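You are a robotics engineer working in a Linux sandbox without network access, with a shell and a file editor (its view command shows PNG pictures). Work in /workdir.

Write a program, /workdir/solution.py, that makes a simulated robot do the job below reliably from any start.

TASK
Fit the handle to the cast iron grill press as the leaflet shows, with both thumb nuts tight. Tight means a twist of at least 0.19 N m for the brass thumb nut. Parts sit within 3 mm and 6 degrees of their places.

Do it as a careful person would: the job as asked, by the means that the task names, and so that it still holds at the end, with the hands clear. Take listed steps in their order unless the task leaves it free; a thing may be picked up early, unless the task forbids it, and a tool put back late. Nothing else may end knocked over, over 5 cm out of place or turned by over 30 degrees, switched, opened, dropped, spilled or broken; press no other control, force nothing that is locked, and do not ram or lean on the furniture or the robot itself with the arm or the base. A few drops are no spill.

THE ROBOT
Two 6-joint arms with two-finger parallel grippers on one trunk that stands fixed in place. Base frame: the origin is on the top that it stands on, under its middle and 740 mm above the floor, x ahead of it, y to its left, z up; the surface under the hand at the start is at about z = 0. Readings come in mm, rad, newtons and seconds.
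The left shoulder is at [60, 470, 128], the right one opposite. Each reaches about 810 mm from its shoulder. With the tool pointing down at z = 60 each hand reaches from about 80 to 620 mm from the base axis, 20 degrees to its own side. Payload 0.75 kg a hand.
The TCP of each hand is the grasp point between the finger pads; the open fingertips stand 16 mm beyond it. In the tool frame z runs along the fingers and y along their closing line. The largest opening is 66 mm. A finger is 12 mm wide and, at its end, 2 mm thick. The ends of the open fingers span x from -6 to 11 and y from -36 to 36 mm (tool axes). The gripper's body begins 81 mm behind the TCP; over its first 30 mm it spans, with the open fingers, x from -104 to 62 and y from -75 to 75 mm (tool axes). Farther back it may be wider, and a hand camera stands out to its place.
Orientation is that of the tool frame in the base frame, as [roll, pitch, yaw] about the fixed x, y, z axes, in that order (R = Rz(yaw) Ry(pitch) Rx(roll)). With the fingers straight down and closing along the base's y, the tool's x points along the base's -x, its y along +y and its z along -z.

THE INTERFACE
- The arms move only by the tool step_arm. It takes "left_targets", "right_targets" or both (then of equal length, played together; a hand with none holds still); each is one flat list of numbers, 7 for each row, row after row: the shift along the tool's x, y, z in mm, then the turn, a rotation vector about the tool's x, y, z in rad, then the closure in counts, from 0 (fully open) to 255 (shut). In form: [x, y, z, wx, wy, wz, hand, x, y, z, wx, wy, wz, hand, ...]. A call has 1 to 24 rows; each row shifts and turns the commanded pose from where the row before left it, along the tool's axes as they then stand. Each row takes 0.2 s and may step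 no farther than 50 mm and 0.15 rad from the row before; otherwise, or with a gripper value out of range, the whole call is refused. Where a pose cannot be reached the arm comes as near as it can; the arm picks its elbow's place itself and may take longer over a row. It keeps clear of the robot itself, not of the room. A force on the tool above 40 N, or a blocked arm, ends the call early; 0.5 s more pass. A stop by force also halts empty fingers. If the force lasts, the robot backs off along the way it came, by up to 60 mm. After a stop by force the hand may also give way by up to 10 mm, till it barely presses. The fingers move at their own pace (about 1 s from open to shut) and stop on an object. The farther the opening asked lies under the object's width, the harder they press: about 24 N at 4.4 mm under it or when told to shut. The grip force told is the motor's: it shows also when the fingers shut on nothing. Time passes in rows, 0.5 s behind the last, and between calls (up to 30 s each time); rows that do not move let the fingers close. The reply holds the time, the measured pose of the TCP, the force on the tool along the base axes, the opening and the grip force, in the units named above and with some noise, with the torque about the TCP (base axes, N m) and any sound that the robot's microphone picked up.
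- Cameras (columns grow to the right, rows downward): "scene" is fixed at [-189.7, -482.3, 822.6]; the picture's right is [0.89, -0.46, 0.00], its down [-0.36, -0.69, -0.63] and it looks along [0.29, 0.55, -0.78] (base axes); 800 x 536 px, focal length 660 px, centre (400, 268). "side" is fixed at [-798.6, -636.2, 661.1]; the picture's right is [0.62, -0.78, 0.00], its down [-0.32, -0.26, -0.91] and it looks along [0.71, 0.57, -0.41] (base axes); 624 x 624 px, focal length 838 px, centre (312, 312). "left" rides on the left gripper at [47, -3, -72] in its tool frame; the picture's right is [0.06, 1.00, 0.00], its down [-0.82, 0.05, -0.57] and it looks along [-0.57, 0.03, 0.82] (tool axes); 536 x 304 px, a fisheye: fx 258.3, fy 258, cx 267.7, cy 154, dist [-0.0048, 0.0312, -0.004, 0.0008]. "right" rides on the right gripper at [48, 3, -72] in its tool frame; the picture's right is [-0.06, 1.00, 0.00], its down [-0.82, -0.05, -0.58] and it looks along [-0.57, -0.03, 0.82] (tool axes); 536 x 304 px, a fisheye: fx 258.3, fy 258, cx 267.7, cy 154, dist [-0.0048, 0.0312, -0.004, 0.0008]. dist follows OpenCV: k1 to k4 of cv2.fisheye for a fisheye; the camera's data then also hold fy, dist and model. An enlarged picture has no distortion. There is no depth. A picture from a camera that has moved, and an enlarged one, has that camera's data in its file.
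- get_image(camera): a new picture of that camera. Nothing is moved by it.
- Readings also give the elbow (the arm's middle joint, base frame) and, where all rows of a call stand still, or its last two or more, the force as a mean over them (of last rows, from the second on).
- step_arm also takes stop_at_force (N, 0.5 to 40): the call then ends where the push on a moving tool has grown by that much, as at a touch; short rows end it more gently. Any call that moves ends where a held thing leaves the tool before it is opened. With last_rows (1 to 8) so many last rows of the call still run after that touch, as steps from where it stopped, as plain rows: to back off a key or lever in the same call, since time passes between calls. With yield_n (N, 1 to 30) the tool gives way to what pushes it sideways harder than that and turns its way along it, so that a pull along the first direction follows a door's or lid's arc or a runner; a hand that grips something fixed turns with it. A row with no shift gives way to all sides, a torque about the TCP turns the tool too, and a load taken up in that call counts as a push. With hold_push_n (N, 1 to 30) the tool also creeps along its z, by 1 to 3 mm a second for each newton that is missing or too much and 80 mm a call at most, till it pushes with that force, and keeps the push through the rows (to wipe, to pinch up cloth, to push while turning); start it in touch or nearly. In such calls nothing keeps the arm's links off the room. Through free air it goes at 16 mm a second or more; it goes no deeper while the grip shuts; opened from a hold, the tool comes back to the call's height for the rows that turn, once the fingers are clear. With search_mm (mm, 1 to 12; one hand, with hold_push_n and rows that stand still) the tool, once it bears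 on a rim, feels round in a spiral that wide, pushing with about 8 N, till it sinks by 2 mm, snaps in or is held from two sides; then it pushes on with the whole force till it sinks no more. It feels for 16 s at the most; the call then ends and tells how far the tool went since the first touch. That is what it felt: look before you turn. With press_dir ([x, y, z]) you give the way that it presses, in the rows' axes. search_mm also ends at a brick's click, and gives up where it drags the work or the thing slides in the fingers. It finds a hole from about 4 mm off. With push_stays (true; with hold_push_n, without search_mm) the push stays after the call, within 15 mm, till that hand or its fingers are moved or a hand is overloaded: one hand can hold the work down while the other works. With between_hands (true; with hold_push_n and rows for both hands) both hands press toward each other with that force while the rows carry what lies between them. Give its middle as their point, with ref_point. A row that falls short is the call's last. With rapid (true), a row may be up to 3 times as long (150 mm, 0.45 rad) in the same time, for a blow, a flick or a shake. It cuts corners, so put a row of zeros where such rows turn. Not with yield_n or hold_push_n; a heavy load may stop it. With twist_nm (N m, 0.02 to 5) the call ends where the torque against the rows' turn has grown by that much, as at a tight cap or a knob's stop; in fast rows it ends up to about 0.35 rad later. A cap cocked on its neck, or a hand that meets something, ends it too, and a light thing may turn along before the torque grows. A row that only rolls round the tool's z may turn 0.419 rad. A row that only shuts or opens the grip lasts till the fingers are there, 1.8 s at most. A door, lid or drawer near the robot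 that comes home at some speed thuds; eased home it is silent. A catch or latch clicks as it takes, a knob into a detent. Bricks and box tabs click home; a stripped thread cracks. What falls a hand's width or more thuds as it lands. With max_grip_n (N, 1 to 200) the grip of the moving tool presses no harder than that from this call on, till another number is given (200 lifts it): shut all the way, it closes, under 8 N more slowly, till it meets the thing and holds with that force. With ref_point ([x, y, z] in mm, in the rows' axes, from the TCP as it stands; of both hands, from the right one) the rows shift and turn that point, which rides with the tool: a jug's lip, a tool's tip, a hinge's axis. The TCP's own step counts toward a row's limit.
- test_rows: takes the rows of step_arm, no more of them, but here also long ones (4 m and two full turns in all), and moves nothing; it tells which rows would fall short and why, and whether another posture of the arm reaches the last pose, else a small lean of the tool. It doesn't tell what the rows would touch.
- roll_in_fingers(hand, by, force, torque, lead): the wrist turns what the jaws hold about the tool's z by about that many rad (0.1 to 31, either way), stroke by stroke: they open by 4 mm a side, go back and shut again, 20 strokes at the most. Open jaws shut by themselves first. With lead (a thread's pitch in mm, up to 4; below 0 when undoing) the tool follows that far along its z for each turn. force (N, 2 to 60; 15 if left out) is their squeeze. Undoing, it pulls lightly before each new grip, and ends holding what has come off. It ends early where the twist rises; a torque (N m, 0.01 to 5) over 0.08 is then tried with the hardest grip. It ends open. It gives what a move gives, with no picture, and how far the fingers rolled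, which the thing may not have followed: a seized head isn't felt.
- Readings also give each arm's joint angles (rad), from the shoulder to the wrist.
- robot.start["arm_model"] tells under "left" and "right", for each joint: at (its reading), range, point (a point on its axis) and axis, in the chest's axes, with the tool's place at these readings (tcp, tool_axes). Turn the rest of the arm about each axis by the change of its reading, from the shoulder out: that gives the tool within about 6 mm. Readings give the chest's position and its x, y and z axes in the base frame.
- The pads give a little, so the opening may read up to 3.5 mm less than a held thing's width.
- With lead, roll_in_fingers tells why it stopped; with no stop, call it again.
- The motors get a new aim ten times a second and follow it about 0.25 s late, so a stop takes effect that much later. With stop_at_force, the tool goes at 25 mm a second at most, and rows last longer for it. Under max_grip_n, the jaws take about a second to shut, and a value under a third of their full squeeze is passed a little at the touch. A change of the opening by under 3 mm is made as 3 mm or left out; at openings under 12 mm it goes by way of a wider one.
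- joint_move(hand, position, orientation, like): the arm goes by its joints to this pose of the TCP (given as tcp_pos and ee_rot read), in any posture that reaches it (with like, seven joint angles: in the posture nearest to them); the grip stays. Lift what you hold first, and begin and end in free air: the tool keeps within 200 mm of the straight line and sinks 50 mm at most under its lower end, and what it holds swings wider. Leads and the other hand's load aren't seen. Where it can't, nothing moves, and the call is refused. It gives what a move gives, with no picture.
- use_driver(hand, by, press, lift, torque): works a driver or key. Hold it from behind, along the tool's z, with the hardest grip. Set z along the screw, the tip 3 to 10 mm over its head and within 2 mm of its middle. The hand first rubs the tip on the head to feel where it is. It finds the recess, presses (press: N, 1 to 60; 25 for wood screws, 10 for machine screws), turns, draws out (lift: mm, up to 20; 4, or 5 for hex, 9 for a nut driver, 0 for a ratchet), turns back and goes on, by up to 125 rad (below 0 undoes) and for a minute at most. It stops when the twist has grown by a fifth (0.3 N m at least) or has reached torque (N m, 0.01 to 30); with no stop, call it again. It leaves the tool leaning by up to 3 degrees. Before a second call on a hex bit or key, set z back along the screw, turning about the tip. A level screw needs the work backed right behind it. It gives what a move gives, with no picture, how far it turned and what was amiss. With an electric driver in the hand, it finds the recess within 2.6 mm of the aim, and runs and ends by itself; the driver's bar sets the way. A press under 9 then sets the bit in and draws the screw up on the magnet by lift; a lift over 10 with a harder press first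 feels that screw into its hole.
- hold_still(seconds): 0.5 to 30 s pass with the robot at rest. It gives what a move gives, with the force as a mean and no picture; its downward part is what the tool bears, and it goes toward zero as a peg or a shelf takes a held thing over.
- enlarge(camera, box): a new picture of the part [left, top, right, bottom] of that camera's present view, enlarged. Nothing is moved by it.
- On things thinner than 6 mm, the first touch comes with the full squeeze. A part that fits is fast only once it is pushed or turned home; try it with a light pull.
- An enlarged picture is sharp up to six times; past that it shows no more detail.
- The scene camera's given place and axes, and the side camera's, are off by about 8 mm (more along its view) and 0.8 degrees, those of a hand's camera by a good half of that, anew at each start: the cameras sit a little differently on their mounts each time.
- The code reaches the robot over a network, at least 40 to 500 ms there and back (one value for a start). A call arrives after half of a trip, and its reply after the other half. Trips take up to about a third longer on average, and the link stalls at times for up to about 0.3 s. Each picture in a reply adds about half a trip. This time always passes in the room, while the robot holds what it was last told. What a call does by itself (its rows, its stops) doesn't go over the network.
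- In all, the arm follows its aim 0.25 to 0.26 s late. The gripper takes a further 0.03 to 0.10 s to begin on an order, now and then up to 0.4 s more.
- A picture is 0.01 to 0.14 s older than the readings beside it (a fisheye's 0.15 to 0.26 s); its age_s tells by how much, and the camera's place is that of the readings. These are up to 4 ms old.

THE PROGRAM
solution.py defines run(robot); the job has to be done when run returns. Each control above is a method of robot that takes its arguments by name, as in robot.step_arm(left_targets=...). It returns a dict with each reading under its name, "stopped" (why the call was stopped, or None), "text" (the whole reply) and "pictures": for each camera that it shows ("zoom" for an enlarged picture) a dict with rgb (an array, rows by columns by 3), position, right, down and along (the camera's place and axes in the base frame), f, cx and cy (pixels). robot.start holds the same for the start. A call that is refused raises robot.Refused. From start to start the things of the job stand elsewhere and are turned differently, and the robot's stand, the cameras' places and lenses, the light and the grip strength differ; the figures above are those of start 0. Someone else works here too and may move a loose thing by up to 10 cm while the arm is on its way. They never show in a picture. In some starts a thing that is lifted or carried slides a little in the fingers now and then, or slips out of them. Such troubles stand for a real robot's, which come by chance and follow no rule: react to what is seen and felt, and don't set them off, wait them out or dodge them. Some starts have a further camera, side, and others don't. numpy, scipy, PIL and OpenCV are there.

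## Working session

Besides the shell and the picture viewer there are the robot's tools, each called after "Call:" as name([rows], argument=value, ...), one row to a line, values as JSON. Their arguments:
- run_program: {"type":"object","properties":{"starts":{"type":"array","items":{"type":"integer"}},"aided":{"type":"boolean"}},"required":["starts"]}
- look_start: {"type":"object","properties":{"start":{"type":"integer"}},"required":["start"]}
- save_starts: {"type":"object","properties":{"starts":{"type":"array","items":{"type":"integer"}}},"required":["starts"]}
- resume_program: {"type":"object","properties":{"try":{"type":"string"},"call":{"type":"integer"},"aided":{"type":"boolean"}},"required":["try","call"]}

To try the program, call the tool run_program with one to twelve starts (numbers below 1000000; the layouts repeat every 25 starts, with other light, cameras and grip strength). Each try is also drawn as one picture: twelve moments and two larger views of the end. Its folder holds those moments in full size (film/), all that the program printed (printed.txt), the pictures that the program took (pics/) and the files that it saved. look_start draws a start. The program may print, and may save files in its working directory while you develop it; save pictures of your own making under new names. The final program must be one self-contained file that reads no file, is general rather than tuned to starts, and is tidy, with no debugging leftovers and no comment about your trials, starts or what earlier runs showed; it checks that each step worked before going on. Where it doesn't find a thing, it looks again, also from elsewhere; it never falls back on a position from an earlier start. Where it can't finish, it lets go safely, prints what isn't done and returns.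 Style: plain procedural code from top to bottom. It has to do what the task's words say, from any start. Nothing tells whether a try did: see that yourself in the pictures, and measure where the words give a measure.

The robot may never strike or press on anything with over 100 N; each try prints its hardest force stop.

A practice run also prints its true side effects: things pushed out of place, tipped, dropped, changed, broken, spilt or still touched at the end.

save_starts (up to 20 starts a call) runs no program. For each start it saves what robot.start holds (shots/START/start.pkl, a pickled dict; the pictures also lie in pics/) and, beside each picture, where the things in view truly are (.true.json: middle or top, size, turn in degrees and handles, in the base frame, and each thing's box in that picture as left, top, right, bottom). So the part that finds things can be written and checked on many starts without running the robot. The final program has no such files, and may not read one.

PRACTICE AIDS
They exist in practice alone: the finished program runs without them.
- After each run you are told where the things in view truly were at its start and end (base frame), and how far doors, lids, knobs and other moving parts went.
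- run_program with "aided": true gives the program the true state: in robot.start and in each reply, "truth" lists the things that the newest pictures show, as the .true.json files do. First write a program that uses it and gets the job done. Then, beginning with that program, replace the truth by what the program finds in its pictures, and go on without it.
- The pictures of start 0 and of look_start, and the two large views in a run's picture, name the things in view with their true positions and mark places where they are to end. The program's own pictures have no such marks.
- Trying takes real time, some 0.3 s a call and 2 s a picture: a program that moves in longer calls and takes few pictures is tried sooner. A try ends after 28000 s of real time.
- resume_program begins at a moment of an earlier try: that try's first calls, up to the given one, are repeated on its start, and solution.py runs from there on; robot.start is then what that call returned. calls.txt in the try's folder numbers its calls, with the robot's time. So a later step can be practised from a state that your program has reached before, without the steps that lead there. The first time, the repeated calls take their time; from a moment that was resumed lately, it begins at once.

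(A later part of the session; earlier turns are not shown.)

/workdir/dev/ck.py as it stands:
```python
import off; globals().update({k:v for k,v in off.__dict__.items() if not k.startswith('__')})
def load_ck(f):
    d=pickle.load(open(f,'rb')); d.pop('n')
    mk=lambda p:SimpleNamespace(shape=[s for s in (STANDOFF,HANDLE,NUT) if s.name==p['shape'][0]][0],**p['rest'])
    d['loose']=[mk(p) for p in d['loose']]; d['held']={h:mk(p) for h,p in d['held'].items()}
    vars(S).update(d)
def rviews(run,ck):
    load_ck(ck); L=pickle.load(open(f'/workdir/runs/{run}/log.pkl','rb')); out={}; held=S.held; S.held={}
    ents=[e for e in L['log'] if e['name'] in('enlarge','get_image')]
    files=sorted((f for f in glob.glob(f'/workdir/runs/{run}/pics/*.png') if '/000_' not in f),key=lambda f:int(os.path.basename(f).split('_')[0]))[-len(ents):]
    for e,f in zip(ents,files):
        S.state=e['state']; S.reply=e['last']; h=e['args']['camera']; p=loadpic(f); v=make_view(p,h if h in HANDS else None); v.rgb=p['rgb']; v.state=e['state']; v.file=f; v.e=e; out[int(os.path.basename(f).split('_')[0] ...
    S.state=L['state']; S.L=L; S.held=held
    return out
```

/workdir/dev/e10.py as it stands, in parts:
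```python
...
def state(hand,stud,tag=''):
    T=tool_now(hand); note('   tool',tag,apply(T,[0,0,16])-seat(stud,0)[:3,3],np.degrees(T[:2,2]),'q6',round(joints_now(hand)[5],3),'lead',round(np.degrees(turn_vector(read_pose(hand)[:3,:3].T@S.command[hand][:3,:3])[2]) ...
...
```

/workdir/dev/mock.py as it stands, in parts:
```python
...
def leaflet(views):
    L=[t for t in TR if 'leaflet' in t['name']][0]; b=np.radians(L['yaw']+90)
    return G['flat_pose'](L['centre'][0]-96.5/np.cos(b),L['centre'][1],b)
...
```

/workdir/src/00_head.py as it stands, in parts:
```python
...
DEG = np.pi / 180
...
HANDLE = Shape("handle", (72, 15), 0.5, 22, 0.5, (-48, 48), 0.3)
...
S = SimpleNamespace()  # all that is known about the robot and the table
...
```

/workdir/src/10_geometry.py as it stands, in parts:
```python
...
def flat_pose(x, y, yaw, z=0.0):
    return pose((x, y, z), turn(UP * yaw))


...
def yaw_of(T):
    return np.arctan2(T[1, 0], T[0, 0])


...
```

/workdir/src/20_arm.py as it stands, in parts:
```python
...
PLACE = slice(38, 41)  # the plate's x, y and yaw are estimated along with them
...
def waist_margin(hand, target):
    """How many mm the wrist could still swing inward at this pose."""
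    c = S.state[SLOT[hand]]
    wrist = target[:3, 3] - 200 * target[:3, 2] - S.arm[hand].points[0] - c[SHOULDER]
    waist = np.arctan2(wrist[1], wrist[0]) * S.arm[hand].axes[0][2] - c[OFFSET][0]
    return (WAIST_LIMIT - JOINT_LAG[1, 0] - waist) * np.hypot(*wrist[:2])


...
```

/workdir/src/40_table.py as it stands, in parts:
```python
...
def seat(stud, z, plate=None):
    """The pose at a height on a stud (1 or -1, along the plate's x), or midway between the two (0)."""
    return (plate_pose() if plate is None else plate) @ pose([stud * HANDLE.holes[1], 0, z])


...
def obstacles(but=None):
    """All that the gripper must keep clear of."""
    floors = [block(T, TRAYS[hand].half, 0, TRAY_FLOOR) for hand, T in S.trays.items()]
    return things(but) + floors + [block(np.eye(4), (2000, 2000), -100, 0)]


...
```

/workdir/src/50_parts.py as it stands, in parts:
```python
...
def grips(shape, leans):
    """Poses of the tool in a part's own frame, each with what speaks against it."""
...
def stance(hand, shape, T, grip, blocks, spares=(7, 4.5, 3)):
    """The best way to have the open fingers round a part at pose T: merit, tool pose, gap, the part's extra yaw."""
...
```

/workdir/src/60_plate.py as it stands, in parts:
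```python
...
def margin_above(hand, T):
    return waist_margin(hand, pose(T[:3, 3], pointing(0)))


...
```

```bash
cd /workdir; show(){ grep -v "\] plate .* True\|fingers \(left\|right\)\|CHECKP" runs/$1/notes.txt | cut -c1-${2:-165}; }; show 021_start204 | sed -n '7,200p' | head -70
```

```text
[75 141s] reach [46, 56] [0. 0. 0.] 36 1 [26.49  1.45 -0.22]
[79 150s] stud 1 True 1.0 64 1.4 [0.77 0.21 0.09]
[79 150s] pull left 1 36 4.7 [73.41 30.  ]
[84 164s]   pulled 5.8 [11.64  1.79 -2.44] [-4.6, 0.3, 0.0]
[90 174s] reach [27, 48] [15.74  0.75 -0.15] 36 -1 [42.08  1.49  0.07]
[97 189s] stud -1 True 0.72 47 0.7 [ 0.5  -0.22 -0.03]
[97 189s] pull right -1 36 7.0 [139.78 -18.  ]
[102 203s]   pulled 5.8 [10.07 -0.9   0.57] [-2.1, -1.2, -0.3]
[108 215s] reach [14, 24] [33.18  1.96  0.01] 17 1 [45.27  2.31 -0.09]
[114 227s] stud 1 True 0.97 64 0.3 [-0.07 -0.07 -0.15]
[114 227s] pull left 1 17 5.9 [-1.18  6.  ]
[120 240s]   pulled 5.8 [10.24  1.11 -0.8 ] [-2.4, -1.2, 0.0]
[126 248s] reach [9, 22] [36.74  1.09 -0.03] 13 -1 [45.97  1.17  0.05]
[132 260s] stud -1 True 1.0 66 0.2 [ 0.1   0.11 -0.01]
[132 260s] pull right -1 13 4.2 [-3.31  6.  ]
[137 271s]   pulled 5.8 [ 9.1  -0.37  0.52] [-3.9, -3.6, 0.2]
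[143 280s] reach [8, 18] [39.24  2.23 -0.01] 9 1 [45.63  2.38 -0.06]
[149 293s] stud 1 True 1.0 65 0.2 [-0.06  0.05 -0.04]
[149 293s] pull left 1 9 5.9 [-1.93  6.  ]
[155 305s]   pulled 5.8 [ 8.08 -0.37 -0.1 ] [-2.3, -0.9, 3.8]
[161 314s] reach [7, 17] [39.76  2.   -0.  ] 8 1 [45.44  2.13 -0.05]
[165 318s] stud 1 True 1.0 66 0.2 [-0.03  0.   -0.07]
[165 318s] pull left 1 8 5.9 [-1.93  6.  ]
[170 329s]   pulled 5.8 [ 6.34 -0.36  0.15] [-3.1, 3.7, -0.1]
[179 344s] look left [ -2.67 155.93] [('standoff', [-2.2, 155.0, 3.7], 1.68)] 5 [ 69.42 225.93]
[179 344s] stage [190. 160.   0.] 3.1360620202628557
[185 358s] pick standoff 3.1 [-165.  -44.] 30 0.95 [ 1.45 -0.26 -0.65]
[188 364s]   down [-0.38  0.22 -0.36  0.    0.   -0.  ]
[191 367s] held 0.84 84 0 0 [ 0.4   0.52 -1.65 -0.25  0.16  0.  ] 14.9
[202 393s] look left [190. 160.] [('standoff', [189.1, 158.3, -0.3], 1.73), ('standoff', [163.6, 209.6, -0.4], 1.67)] 5 [ 69.52 227.65]
[207 404s] pick standoff 3.6 [75.  6.] 30 0.8 [ 0.7  -0.52 -0.23]
[213 414s]   down [ 0.29 -0.72 -0.09 -0.   -0.    0.  ]
[216 417s] held 0.88 102 0 0 [ 0.25 -0.49 -0.48 -0.03  0.   -0.  ] 14.6
[216 417s] over 3.0 3.0 [-1.98  5.97]
[221 424s] stud 1 True 1.0 66 0.4 [ 0.03 -0.14 -0.14]
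[222 424s] held 0.93 108 0 0 [-0.02 -0.04  0.09 -0.01  0.09  0.  ] 14.6
[227 433s] settled 1.0 [-0.01  0.4  -0.67 -0.06  0.04 -0.63]
[228 433s] held 0.91 106 0 0 [ 0.01  0.01 -0.05  0.02 -0.01  0.  ] 14.6
[230 435s] held 0.91 105 0 0 [ 0.03 -0.    0.06 -0.08  0.11  0.  ] 14.6
[230 435s] entered [-0.   -0.74 -0.62 -1.15 -0.35  1.33] 0.1 [-1.0, 1.8, -1.1]
[231 440s] lowered [-0.34 -0.31  0.52 -0.03 -0.01 -0.23] [1.0, -1.5, 0.1]
[234 444s]    on standoff [-0.48  0.33 15.27] 0.81 93
[239 451s] look left [163.56 209.6 ] [('handle', [104.8, 226.3, 4.8], 1.81), ('standoff', [163.9, 208.7, -0.1], 1.94)] 4 [ 69.61 226.65]
[245 466s] pick standoff 3.1 [-180.  -24.] 30 0.89 [ 1.44 -0.62 -0.03]
[249 472s]   down [-0.29 -0.22 -0.01  0.   -0.    0.  ]
[252 476s] held 0.93 93 0 0 [ 0.62  0.44 -0.98 -0.22  0.12  0.  ] 14.8
[252 476s] over 3.0 2.4 [-106.92  -23.88]
[257 484s] stud -1 True 0.81 52 1.1 [-0.23 -0.35 -0.35]
[258 484s] held 0.92 94 0 0 [-0.27 -0.19 -0.02  0.01 -0.04  0.  ] 14.8
[261 489s] settled 0.8 [ 0.16  0.27  0.31  0.03 -0.16 -0.08]
[262 489s] held 0.92 94 0 0 [ 0.02  0.02 -0.   -0.   -0.07 -0.  ] 14.8
[264 492s] held 0.92 94 0 0 [-0.   -0.01  0.    0.    0.02 -0.  ] 14.8
[264 492s] entered [-0.24 -0.93 -0.72 -0.76  0.11  1.59] 0.0 [0.5, 0.5, -1.6]
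[265 497s] lowered [-0.86 -0.86 -0.02  0.09  0.14  0.27] [-0.9, -0.9, -1.7]
[268 500s]    on standoff [ 0.3  -0.42 15.22] 0.73 85
[273 509s] look left [104.76 226.3 ] [('handle', [103.1, 226.4, 5.8], 1.8)] 3 [ 69.75 226.69]
[277 520s] pick handle 3.5 [89.09 18.  ] 44 0.88 [ 1.15 -0.61 -0.29]
[280 526s]    <step_arm> ["left hand out of reach, approached as far as the arm can: row 5 (row 5: the arm would meet the robot's body; short by 5.0 mm and 0.0 rad)"
[280 526s] MISHAP the fingers did not get down round the handle
[286 536s] look left [104.3  225.77] [('handle', [102.8, 226.4, 5.6], 1.79)] 3 [ 69.34 226.74]
[290 547s] pick handle 3.5 [89.09 18.  ] 44 0.89 [ 1.6  -0.09 -0.37]
[293 552s]    <step_arm> ["left hand out of reach, approached as far as the arm can: row 5 (row 5: the arm would meet the robot's body; short by 5.0 mm and 0.0 rad)"
[293 552s] MISHAP the fingers did not get down round the handle
[299 562s] look left [104.36 226.28] [('handle', [103.0, 226.4, 5.8], 1.79)] 3 [ 68.49 227.08]
[303 574s] pick handle 3.5 [89.08 18.  ] 44 0.92 [ 0.9  -0.17 -0.3 ]
[305 578s]    <step_arm> ["left hand out of reach, approached as far as the arm can: row 4 (row 4: the arm would meet the robot's body; short by 5.0 mm and 0.0 rad)"
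[305 578s] MISHAP the fingers did not get down round the handle
[311 588s] look left [103.93 226.23] [('handle', [103.0, 226.6, 5.6], 1.79)] 3 [ 68.47 227.28]
[315 598s] pick handle 3.5 [89.08 18.  ] 44 0.86 [ 1.23 -0.5  -0.46]
[319 604s]    <step_arm> ["left hand out of reach, approached as far as the arm can: row 4 (row 4: the arm would meet the robot's body; short by 6.0 mm and 0.0 rad)"
```

```bash
cd /workdir && show(){ grep -v "\] plate .* True\|fingers \(left\|right\)\|CHECKP\|^  " runs/$1/notes.txt | cut -c1-${2:-150}; }; show 021_start202 | awk '/pick handle/{f=1} f' | head -40; echo; show 021_start217 | tail -12; echo;  show 021_start207 | awk '/pick handle/{f=1} f' | head -30
```

```text
[271 555s] pick handle 3.5 [86.16  0.  ] 44 0.81 [-0.14 -0.4  -0.92]
[274 561s]   down [-0.29 -0.36  0.23 -0.   -0.    0.  ]
[277 565s] held 0.77 199 0 0 [ 0.03  0.18 -0.03 -0.11  0.03  0.19] 29.1
[278 569s]    <step_arm> ['stopped in row 6 (left hand): the held thing left the tool; the commanded pose is now the measured one'] stopped in row 6 (
[278 569s] MISHAP the handle slipped out of the fingers
[284 579s] look left [120. 210.] [('handle', [178.3, 174.8, 3.2], 1.59)] 3 [132.02 179.58]
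[287 585s] look left [178.35 174.81] [('handle', [178.4, 175.5, 5.2], 1.73)] 3 [132.69 179.79]
[287 585s] stage [260. 230.   0.] 3.5476132049915936
[291 597s] pick handle 3.5 [86.4  0. ] 44 0.81 [-0.12 -0.52 -1.2 ]
[294 603s]   down [ 0.75  0.35  0.6  -0.   -0.    0.  ]
[297 607s] held 0.75 194 0 4 [-0.51  0.16  4.55  0.01 -0.12  0.44] 29.1
[309 633s] look left [260. 230.] [('handle', [261.2, 231.6, 0.7], 1.78)] 3 [132.4  181.27]
[309 633s] stage [260. 230.   0.] 3.549775882549909
[313 644s] pick handle 3.5 [85.99  0.  ] 44 0.81 [-0.31 -0.61 -0.51]
[315 650s]   down [ 0.44  0.14 -0.1   0.    0.    0.  ]
[318 653s] held 0.73 187 -25 0 [-0.54  0.15  3.58  0.06 -0.36  0.3 ] 29.1
[329 678s] look left [260. 230.] [('handle', [260.3, 231.5, 0.6], 1.81)] 3 [132.21 181.04]
[329 678s] stage [260. 230.   0.] 3.551366652720507
[333 689s] pick handle 3.6 [85.68 -0.  ] 44 0.8 [-0.12 -0.29 -0.44]
[335 694s]   down [-0.06  0.17  0.24 -0.    0.   -0.  ]
[338 698s] held 0.75 190 -25 0 [-1.35  0.19  3.88 -0.01 -0.03 -0.07] 29.1
[344 713s] MISHAP there is no way to grip the handle
[350 724s] look left [260. 230.] [('handle', [260.7, 231.2, 0.6], 1.83)] 3 [132.24 181.14]
[350 724s] stage [260. 220.   0.] 3.5531368612779124
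[354 737s] pick handle 3.6 [85.34 -0.  ] 44 0.81 [-0.05 -0.47 -0.59]
[357 744s]   down [ 0.29 -0.06  0.23 -0.   -0.   -0.  ]
[359 748s]    <step_arm> ['stopped in row 6 (left hand): the held thing left the tool; the commanded pose is now the measured one'] stopped in row 6 (
[359 748s] MISHAP the handle slipped out of the fingers
[365 760s] look left [120. 210.] [('handle', [268.8, 228.8, 0.8], 1.85)] 3 [132.23 179.55]
[368 768s] look left [268.84 228.77] [('handle', [269.0, 230.4, 1.1], 1.81)] 3 [131.94 181.23]
[368 768s] stage [160. 180.   4.] 3.441568444074187
[373 782s] pick handle 3.4 [-106.65    8.  ] 44 0.74 [ 0.32 -0.82 -0.88]
[376 788s]   down [ 0.54  0.05  0.22 -0.01 -0.   -0.  ]
[379 792s] held 0.67 173 -25 0 [ 0.17 -0.18  3.83 -0.02  0.27 -0.09] 29.1
[391 822s] look left [160. 180.] [('handle', [159.6, 179.3, 5.2], 1.72)] 3 [132.59 179.56]
[391 822s] stage [160. 180.   4.] 3.614409475103374
[395 833s] pick handle 3.6 [73.64  0.  ] 44 0.83 [-0.14 -0.5  -0.89]
[397 838s]   down [-0.26  0.65 -0.43  0.    0.    0.  ]
[400 842s] held 0.79 205 0 0 [-0.44  0.14 -0.77 -0.01 -0.18 -0.08] 29.1
[411 865s] look left [160. 180.] [('handle', [161.0, 180.5, 5.1], 1.74)] 3 [132.6  178.88]

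[163 312s] look left [303.08 169.7 ] [('handle', [303.1, 169.7, 3.5], 1.58)] 3 [239.02 186.54]
[163 312s] stage [120. 340.   0.] None
[163 312s] MISHAP there is no way to grip the handle
[168 327s] look left [303.07 169.66] [('handle', [303.0, 169.7, 3.3], 1.57)] 3 [238.9  186.59]
[168 327s] stage [120. 340.   0.] None
[168 327s] MISHAP there is no way to grip the handle
[173 341s] look left [303.01 169.74] [('handle', [303.2, 168.9, 3.3], 1.61)] 3 [239.19 185.67]
[173 341s] stage [120. 340.   0.] None
[173 341s] MISHAP there is no way to grip the handle
[174 353s] Traceback (most recent call last):
<run_path>.Unfinished: there is no way to grip the handle


[241 485s] pick handle 3.5 [-88.35  -0.  ] 44 0.78 [ 0.96  2.84 -0.43]
[245 493s]   down [ 0.77  0.02 -0.38 -0.01 -0.01  0.  ]
[247 496s]    <step_arm> ['stopped in row 7 (left hand): the held thing left the tool; the commanded pose is now the measured one'] stopped in row 7 (
[247 496s] MISHAP the handle slipped out of the fingers
[253 507s] look left [120. 210.] [('handle', [185.2, 177.0, 5.1], 1.63)] 3 [150.71 177.17]
[256 514s] look left [185.19 176.98] [('handle', [185.6, 176.9, 5.2], 1.82)] 3 [151.63 176.94]
[256 514s] stage [270. 340.   0.] 3.536167454559064
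[260 529s] pick handle 3.5 [-88.59  -0.  ] 44 0.84 [1.13 2.78 0.04]
[263 535s]   down [-0.44  0.44 -0.89 -0.    0.    0.  ]
[266 539s] held 0.81 183 0 0 [ 1.14  0.01 -0.98  0.02 -0.03  0.08] 28.9
[277 564s] look left [270. 340.] [('handle', [269.7, 335.1, 2.0], 1.76)] 3 [152.57 175.4 ]
[277 564s] stage [270. 340.   0.] 3.5330737382654522
[281 578s] pick handle 3.5 [-89.18  -0.  ] 44 0.0 [-0.66 -0.02 -0.04]
[281 578s] MISHAP the handle is no longer where it was
[287 590s] look left [269.7  335.06] [] 2 [152.72 175.23]
[290 596s] look left [120. 210.] [] 2 [150.85 177.54]
[293 602s] look left [210. 170.] [] 2 [152.55 175.39]
[296 608s] look left [ 40. 220.] [] 2 [150.74 177.6 ]
[299 614s] look left [120.  90.] [] 2 [150.68 177.18]
[302 620s] look left [130. 330.] [] 2 [151.6  176.08]
[305 627s] look left [300. 220.] [] 2 [151.83 176.57]
[308 634s] look left [-40. 170.] [] 2 [150.5  177.67]
[311 640s] look left [210.   0.] [] 2 [151.6  178.71]
[314 648s] look left [280. 330.] [] 2 [152.2  175.22]
[314 648s] Traceback (most recent call last):
<run_path>.Unfinished: no handle found
```

```bash
cd /workdir && show(){ grep -v "\] plate .* True\|fingers \(left\|right\)\|CHECKP\|^  \|look \|held \|  down" runs/$1/notes.txt | cut -c1-${2:-130}; }; show 021_start208 | awk '/pick handle/{f=1} f' | head -70; show 021_start221 | grep "reach\|pull\|stage\|MISH\|TIGHT\|screw\|entered\|NOT"
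```

```text
[244 450s] pick handle 3.5 [-88.08  18.  ] 44 0.85 [-0.62 -0.87  0.05]
[252 461s] over 3.0 2.6 [84.32 17.78]
[258 473s] stud 1 True 0.89 57 1.2 [-0.25  0.33  0.33]
[262 477s] stud -1 True 0.89 58 1.5 [ 0.1  -0.76  0.64]
[267 487s] settled 1.0 [ 0.19 -0.36  0.26 -0.12 -0.09  0.12]
[269 491s] settled 0.6 [-0.21  0.09  0.99 -0.23  0.19 -0.12]
[272 495s] entered [ 0.21  0.09 -0.99 -0.9   0.13  0.07] 0.1 [0.2, -1.9, -0.2]
[273 500s] lowered [ 1.04  0.03 -0.94  0.26 -0.04  0.13] [-0.5, 1.7, -2.6]
[276 503s]    on handle [-0.08  0.57 52.16] 0.67 197
[286 523s] pick nut 2.7 [ 15. -18.] 32.6 0.77 [-0.74  0.26 -0.84]
[293 533s] over 3.0 2.5 [ 99.18 -18.37]
[297 541s] plate right False 0.77 37 0.4 [-2.11 -0.08  0.12  3.98  0.91 -0.15] [ 0.59 -4.25 -5.44] [173.96 -42.46] 84.12
[298 541s] stud 1 True 0.8 51 0.4 [ 0.95  0.39 -0.23]
[303 548s] settled 1.0 [ 0.38 -0.17 -0.51  0.03 -0.01 -1.61]
[306 551s] entered [ 0.67  0.7  -4.16  0.95 -0.38 -1.38] 0.0 [-1.7, -6.4, -2.5]
[310 556s] settled 1.0 [ 0.36  0.15  0.88  0.02 -0.25 -0.85]
[313 559s] entered [-0.22 -1.28 -6.    0.87 -0.04 -1.76] 0.3 [-0.3, -1.2, 1.3]
[321 570s] settled 1.5 [ 0.42  0.45 -0.9   0.11 -0.06 -0.17]
[324 572s] entered [-0.34 -0.98 -0.49  0.73  0.06 -0.52] 0.1 [0.1, 1.9, 0.0]
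[325 574s] lowered [ 0.19  0.36  0.86  0.19 -0.26  0.15] [0.0, 2.5, 2.8]
[328 577s]    on nut [-0.   -0.04 79.72] 0.84 98
[338 594s] pick nut 3.9 [0. 6.] 37.6 0.89 [ 0.1   0.47 -0.51]
[346 606s] over 3.0 3.0 [-5.8   5.15]
[351 613s] stud -1 True 0.98 65 0.2 [ 0.02 -0.1  -0.07]
[355 619s] settled 0.8 [-0.32  0.01 -0.45  0.26 -0.01 -0.35]
[358 621s] entered [ 0.67 -0.14  0.08 -0.07 -0.55  0.61] 0.2 [-0.7, 1.1, 2.6]
[359 623s] lowered [ 0.54 -0.09  0.11  0.01 -0.16  0.09] [-0.5, 0.2, 0.2]
[362 626s]    on nut [-0.08  0.19 80.12] 0.89 101
[370 639s]    on nut [ 0.13  0.43 80.83] 0.95 107
[370 639s] screw left 1 [-0.   0.5]
[374 645s]    on nut [-1.02  0.91 80.82] 0.88 100
[376 648s]   took 0.7 [-0.76  0.37 -1.02  0.29 -0.09 -0.3 ] 22.1
[380 656s]    on nut [-0.51  0.2  79.41] 0.8 92
[382 658s]   took 0.4 [-0.31  0.99 -0.07  0.49 -0.19 -2.87] 21.9
[386 666s]    on nut [ 0.15  0.41 78.83] 0.86 99
[388 670s]   took 0.8 [-0.43 -0.06 -0.81  0.06 -0.3  -3.19] 22.3
[392 678s]    on nut [ 0.32  0.47 77.4 ] 0.83 96
[397 685s]   took 0.5 [-0.43 -0.13 -0.02  0.24 -0.74 -0.03] 22.8
[401 693s]    on nut [-0.1   0.06 76.97] 0.81 93
[402 694s]   took 0.9 [-0.28 -1.07 -0.39 -0.06 -0.64 -0.28] 22.8
[406 703s]    on nut [ 0.49  0.38 76.15] 0.88 101
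[407 705s]   took 1.0 [-0.36 -0.09 -1.32 -0.01 -0.69 -0.68] 23.0
[411 713s]    on nut [ 0.37  0.25 75.15] 0.85 98
[415 718s]   took 1.3 [-0.28 -0.49  0.06 -0.57 -0.67 -2.45] 23.0
[420 728s]    on nut [ 0.51  0.66 74.08] 0.84 95
[422 731s]   took 0.7 [-0.37  0.13  0.17 -0.39 -0.79  0.4 ] 22.8
[426 740s]    on nut [-1.43 -2.45 74.13] 0.74 78
[431 747s]   took 0.3 [ 0.46 -0.3   0.01  0.04 -0.44 -1.43] 21.9
[432 755s] TIGHT 0.2565
[440 769s] plate right False 0.71 55 3.5 [-1.83  0.1   0.13  3.91  0.83 -0.64] [ 0.72 -4.29 -5.91] [176.16 -44.85] 82.89
[448 778s]    on nut [ 0.03  0.14 80.11] 0.86 97
[448 778s] screw right -1 [-0.  0.]
[453 787s]    on nut [ 0.94  0.06 79.54] 0.78 90
[456 791s]   took 0.7 [-0.71  0.32 -0.19 -0.29 -0.14 -0.96] 23.0
[460 801s]    on nut [ 0.22 -0.11 78.64] 0.85 98
[461 802s]   took 0.7 [-0.32 -0.14 -0.9  -0.26 -0.14 -0.51] 23.0
[465 812s]    on nut [ 0.14  0.34 77.76] 0.82 94
[467 814s]   took 0.7 [-0.78  0.3   0.6  -0.03 -0.23  0.87] 23.0
[471 822s]    on nut [-0.24  0.25 76.72] 0.87 100
[472 824s]   took 0.4 [-0.57  0.24 -0.54  0.16 -0.28 -0.34] 22.8
[476 834s]    on nut [-0.17  0.13 76.11] 0.85 98
[477 835s]   took 0.6 [-0.68 -0.05 -0.78  0.07 -0.37 -0.79] 21.9
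[481 845s]    on nut [-0.02  0.2  74.99] 0.88 101
[483 848s]   took 0.9 [-0.33  0.26  0.35  0.39 -0.64  2.23] 22.3
[487 860s]    on nut [-0.02 -0.06 74.2 ] 0.85 98
[488 862s]   took 1.0 [-0.2   0.37  0.28  0.47 -0.51 -0.51] 22.1
[493 872s]    on nut [-0.87  0.8  73.85] 0.81 93
[494 873s]   took 1.0 [-0.77  0.09  0.39  0.56 -0.4  -0.39] 23.0
[495 878s] TIGHT 0.30400000000000005
[75 142s] reach [19, 26] [0. 0. 0.] 28 -1 [19.9   0.32  0.17]
[82 158s] pull right -1 28 7.1 [143.08 -12.  ]
[87 170s]   pulled 5.8 [ 8.83 -1.52 -0.5 ] [-2.8, -0.2, 1.0]
[93 182s] reach [11, 8] [12.52  2.07  0.12] 14 1 [23.18  2.26  0.03]
[99 195s] pull left 1 14 5.4 [59.88  6.  ]
[104 206s]   pulled 5.8 [10.59  0.41  0.52] [-4.3, 4.6, 0.1]
[110 216s] reach [9, 5] [15.95 -1.93  0.1 ] 12 1 [25.19 -1.73  0.03]
[114 221s] pull left 1 12 4.4 [59.  6.]
[119 232s]   pulled 5.8 [ 9.62  1.22 -0.02] [-4.8, 4.1, -0.1]
[125 243s] reach [6, 4] [18.1  -0.32  0.08] 8 1 [24.49 -0.16  0.03]
[129 248s] pull left 1 8 4.2 [-2.08  6.  ]
[134 259s]   pulled 5.5 [ 8.38  0.32 -0.48] [-3.6, 5.1, -0.1]
[140 268s] reach [7, 3] [18.33 -2.39  0.09] 9 1 [25.44 -2.22  0.03]
[144 274s] pull left 1 9 5.6 [72.93  6.  ]
[149 285s]   pulled 5.8 [ 9.16  0.78 -0.77] [-5.4, 4.1, -0.4]
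[155 295s] reach [6, 3] [18.69 -0.72  0.08] 8 1 [25.08 -0.57  0.03]
[159 301s] pull left 1 8 5.6 [72.91  6.  ]
[164 312s]   pulled 5.8 [ 8.04  1.16 -0.68] [-2.6, -0.2, -0.9]
[181 342s] MISHAP the standoff slipped out of the fingers
[211 384s] entered [-0.06  0.21 -0.8  -1.07  0.12  0.85] 0.0 [0.9, -0.7, -0.1]
[246 440s] entered [ 0.02 -0.57  0.89 -0.67  0.39  1.81] 0.0 [0.1, -1.8, -1.0]
[280 499s] entered [ 0.05  0.46 -0.13 -1.13 -0.22  0.21] 0.1 [1.0, -1.5, 0.5]
[312 550s] entered [ 0.11 -0.66 -0.5  -0.57 -0.15 -0.51] 0.3 [1.5, 3.3, -0.9]
[345 594s] entered [ 0.55  0.5  -4.45  0.86 -0.1  -1.78] 0.0 [-0.9, -2.8, -0.5]
[353 602s] entered [ 0.38 -0.53 -6.47 -0.62 -0.26 -1.1 ] 0.0 [-0.1, 0.5, 3.5]
[362 613s] entered [-0.6   0.09  0.33  0.84 -0.73 -1.21] 0.1 [0.7, -0.2, -5.4]
[374 630s] screw left 1 [-0.   0.5]
[425 725s] MISHAP a nut is not where it was
[433 734s] screw left 1 [-0.  0.]
[450 757s] TIGHT 0.30400000000000005
[460 772s] screw right -1 [-0.  0.]
[510 869s] TIGHT 0.30400000000000005
```

```bash
cd /workdir && cat > /tmp/t.py <<'EOF'
import sys; sys.path.insert(0,'/workdir/dev')
from ck import *
for run in ('021_start202','021_start207','021_start217'):
    load_ck(f'/workdir/runs/{run}/ck_s2.pkl'); part=[p for p in S.loose if p.shape is HANDLE][0]; blocks=obstacles(but=part)
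    print(run,S.state[PLACE],S.leaflet[:2,3],np.degrees(yaw_of(S.leaflet)),margin_above('left',seat(0,0)),S.state[:6]/DEG)
    for grip,cost in grips(HANDLE,(0,18,-18,30,-30)):
        if abs(grip[0,3])<35 and cost%1<0.7 :
            a=stance('left',HANDLE,part.pose,grip,blocks); b=stance('left',HANDLE,seat(0,52),grip,blocks,(4.5,))
            print('  ',grip[:3,3],round(a.room,1),round(b.room,1),[round(waist_margin('left',seat(0,52)@flat_pose(0,0,y)@grip)) for y in(0,np.pi)]) if grip[2,3]<26 and abs(cost*20%12)<9 and run.endswith('2') else None
EOF
python3 /tmp/t.py | head -40; grep "reach" runs/021_start202/notes.txt runs/021_start207/notes.txt | cut -c1-150
```

```text
021_start202 [177.16 -43.69  -1.42] [277.42 -50.9 ] -5.000000000000001 -15.900148463621072 [-0.78  0.19 -0.27  2.29 -0.56  0.13]
   [ 3.5  0.  25. ] 5.5 -inf [-16, -16]
   [15.5  0.  25. ] 5.5 -inf [-17, -14]
   [-8.5  0.  25. ] 5.5 -inf [-15, -17]
   [27.5  0.  25. ] 5.5 -inf [-19, -13]
   [-20.5   0.   25. ] 5.5 -inf [-14, -18]
   [ 6.42  0.   23.43] 5.5 -inf [-23, -9]
   [18.42  0.   23.43] 5.5 -inf [-24, -8]
   [-5.58  0.   23.43] 5.5 -inf [-22, -10]
   [ 0.24  0.   25.59] 4.9 -inf [-10, -22]
   [12.24  0.   25.59] 5.5 -inf [-11, -21]
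   [-11.76   0.    25.59] 5.5 -inf [-8, -23]
   [ 8.03  0.   21.91] -inf -inf [-27, -5]
   [ 8.03  0.   24.91] -inf -inf [-27, -5]
   [20.03  0.   21.91] 5.5 -inf [-28, -4]
   [20.03  0.   24.91] 5.5 -inf [-28, -4]
   [-3.97  0.   21.91] -inf -inf [-26, -6]
   [-3.97  0.   24.91] -inf -inf [-26, -6]
   [32.03  0.   21.91] 5.5 -inf [-30, -2]
   [32.03  0.   24.91] 5.5 -inf [-30, -2]
   [-15.97   0.    21.91] 1.4 -inf [-25, -7]
   [-15.97   0.    24.91] 1.4 -inf [-25, -7]
   [-1.97  0.   25.41] -inf -inf [-5, -26]
   [10.03  0.   25.41] 0.5 -inf [-7, -25]
   [-13.97   0.    25.41] 5.5 -inf [-4, -28]
   [22.03  0.   25.41] 2.4 -inf [-8, -24]
   [-25.97   0.    25.41] 5.5 -inf [-3, -29]
021_start207 [178.79 -42.52  -1.26] [295.39 -47.88] -4.0 -11.990782738053628 [-0.55  0.26 -0.64  1.72  0.33 -2.16]
021_start217 [265.58 -31.21  -1.54] [311.97 -32.  ] -1.0 65.10279841560465 [-1.6   0.32 -0.2   2.3   1.02  2.23]
runs/021_start202/notes.txt:[75 171s] reach [44, 44] [0. 0. 0.] 36 1 [26.47 -1.35  0.22]
runs/021_start202/notes.txt:[92 211s] reach [26, 26] [18.62  2.34  0.17] 28 -1 [39.3   1.48 -0.01]
runs/021_start202/notes.txt:[108 244s] reach [14, 14] [29.64  3.69  0.07] 17 1 [42.51  2.99  0.17]
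runs/021_start202/notes.txt:[123 275s] reach [9, 9] [35.39  5.78  0.12] 11 1 [44.01  5.2   0.19]
runs/021_start202/notes.txt:[138 305s] reach [6, 7] [37.7   6.78  0.13] 10 -1 [45.55  6.38  0.07]
runs/021_start202/notes.txt:[153 335s] reach [6, 7] [38.05  7.73  0.13] 10 -1 [45.19  7.38  0.07]
runs/021_start202/notes.txt:[169 367s] CHECKPOINT reach call 169
runs/021_start207/notes.txt:[75 164s] reach [15, 26] [0. 0. 0.] 28 -1 [21.64 -2.78 -0.16]
runs/021_start207/notes.txt:[92 202s] reach [5, 13] [ 9.77  2.28 -0.09] 15 -1 [21.56  0.93 -0.18]
runs/021_start207/notes.txt:[107 230s] reach [3, 10] [11.91  3.77 -0.11] 12 -1 [21.46  2.72 -0.19]
runs/021_start207/notes.txt:[122 258s] reach [2, 9] [12.97  4.02 -0.12] 11 -1 [21.77  3.07 -0.19]
runs/021_start207/notes.txt:[138 288s] reach [1, 8] [13.49  4.22 -0.13] 10 -1 [21.55  3.35 -0.19]
runs/021_start207/notes.txt:[153 316s] reach [1, 8] [13.35  4.78 -0.13] 11 -1 [22.13  3.86 -0.2 ]
runs/021_start207/notes.txt:[168 344s] CHECKPOINT reach call 168
```

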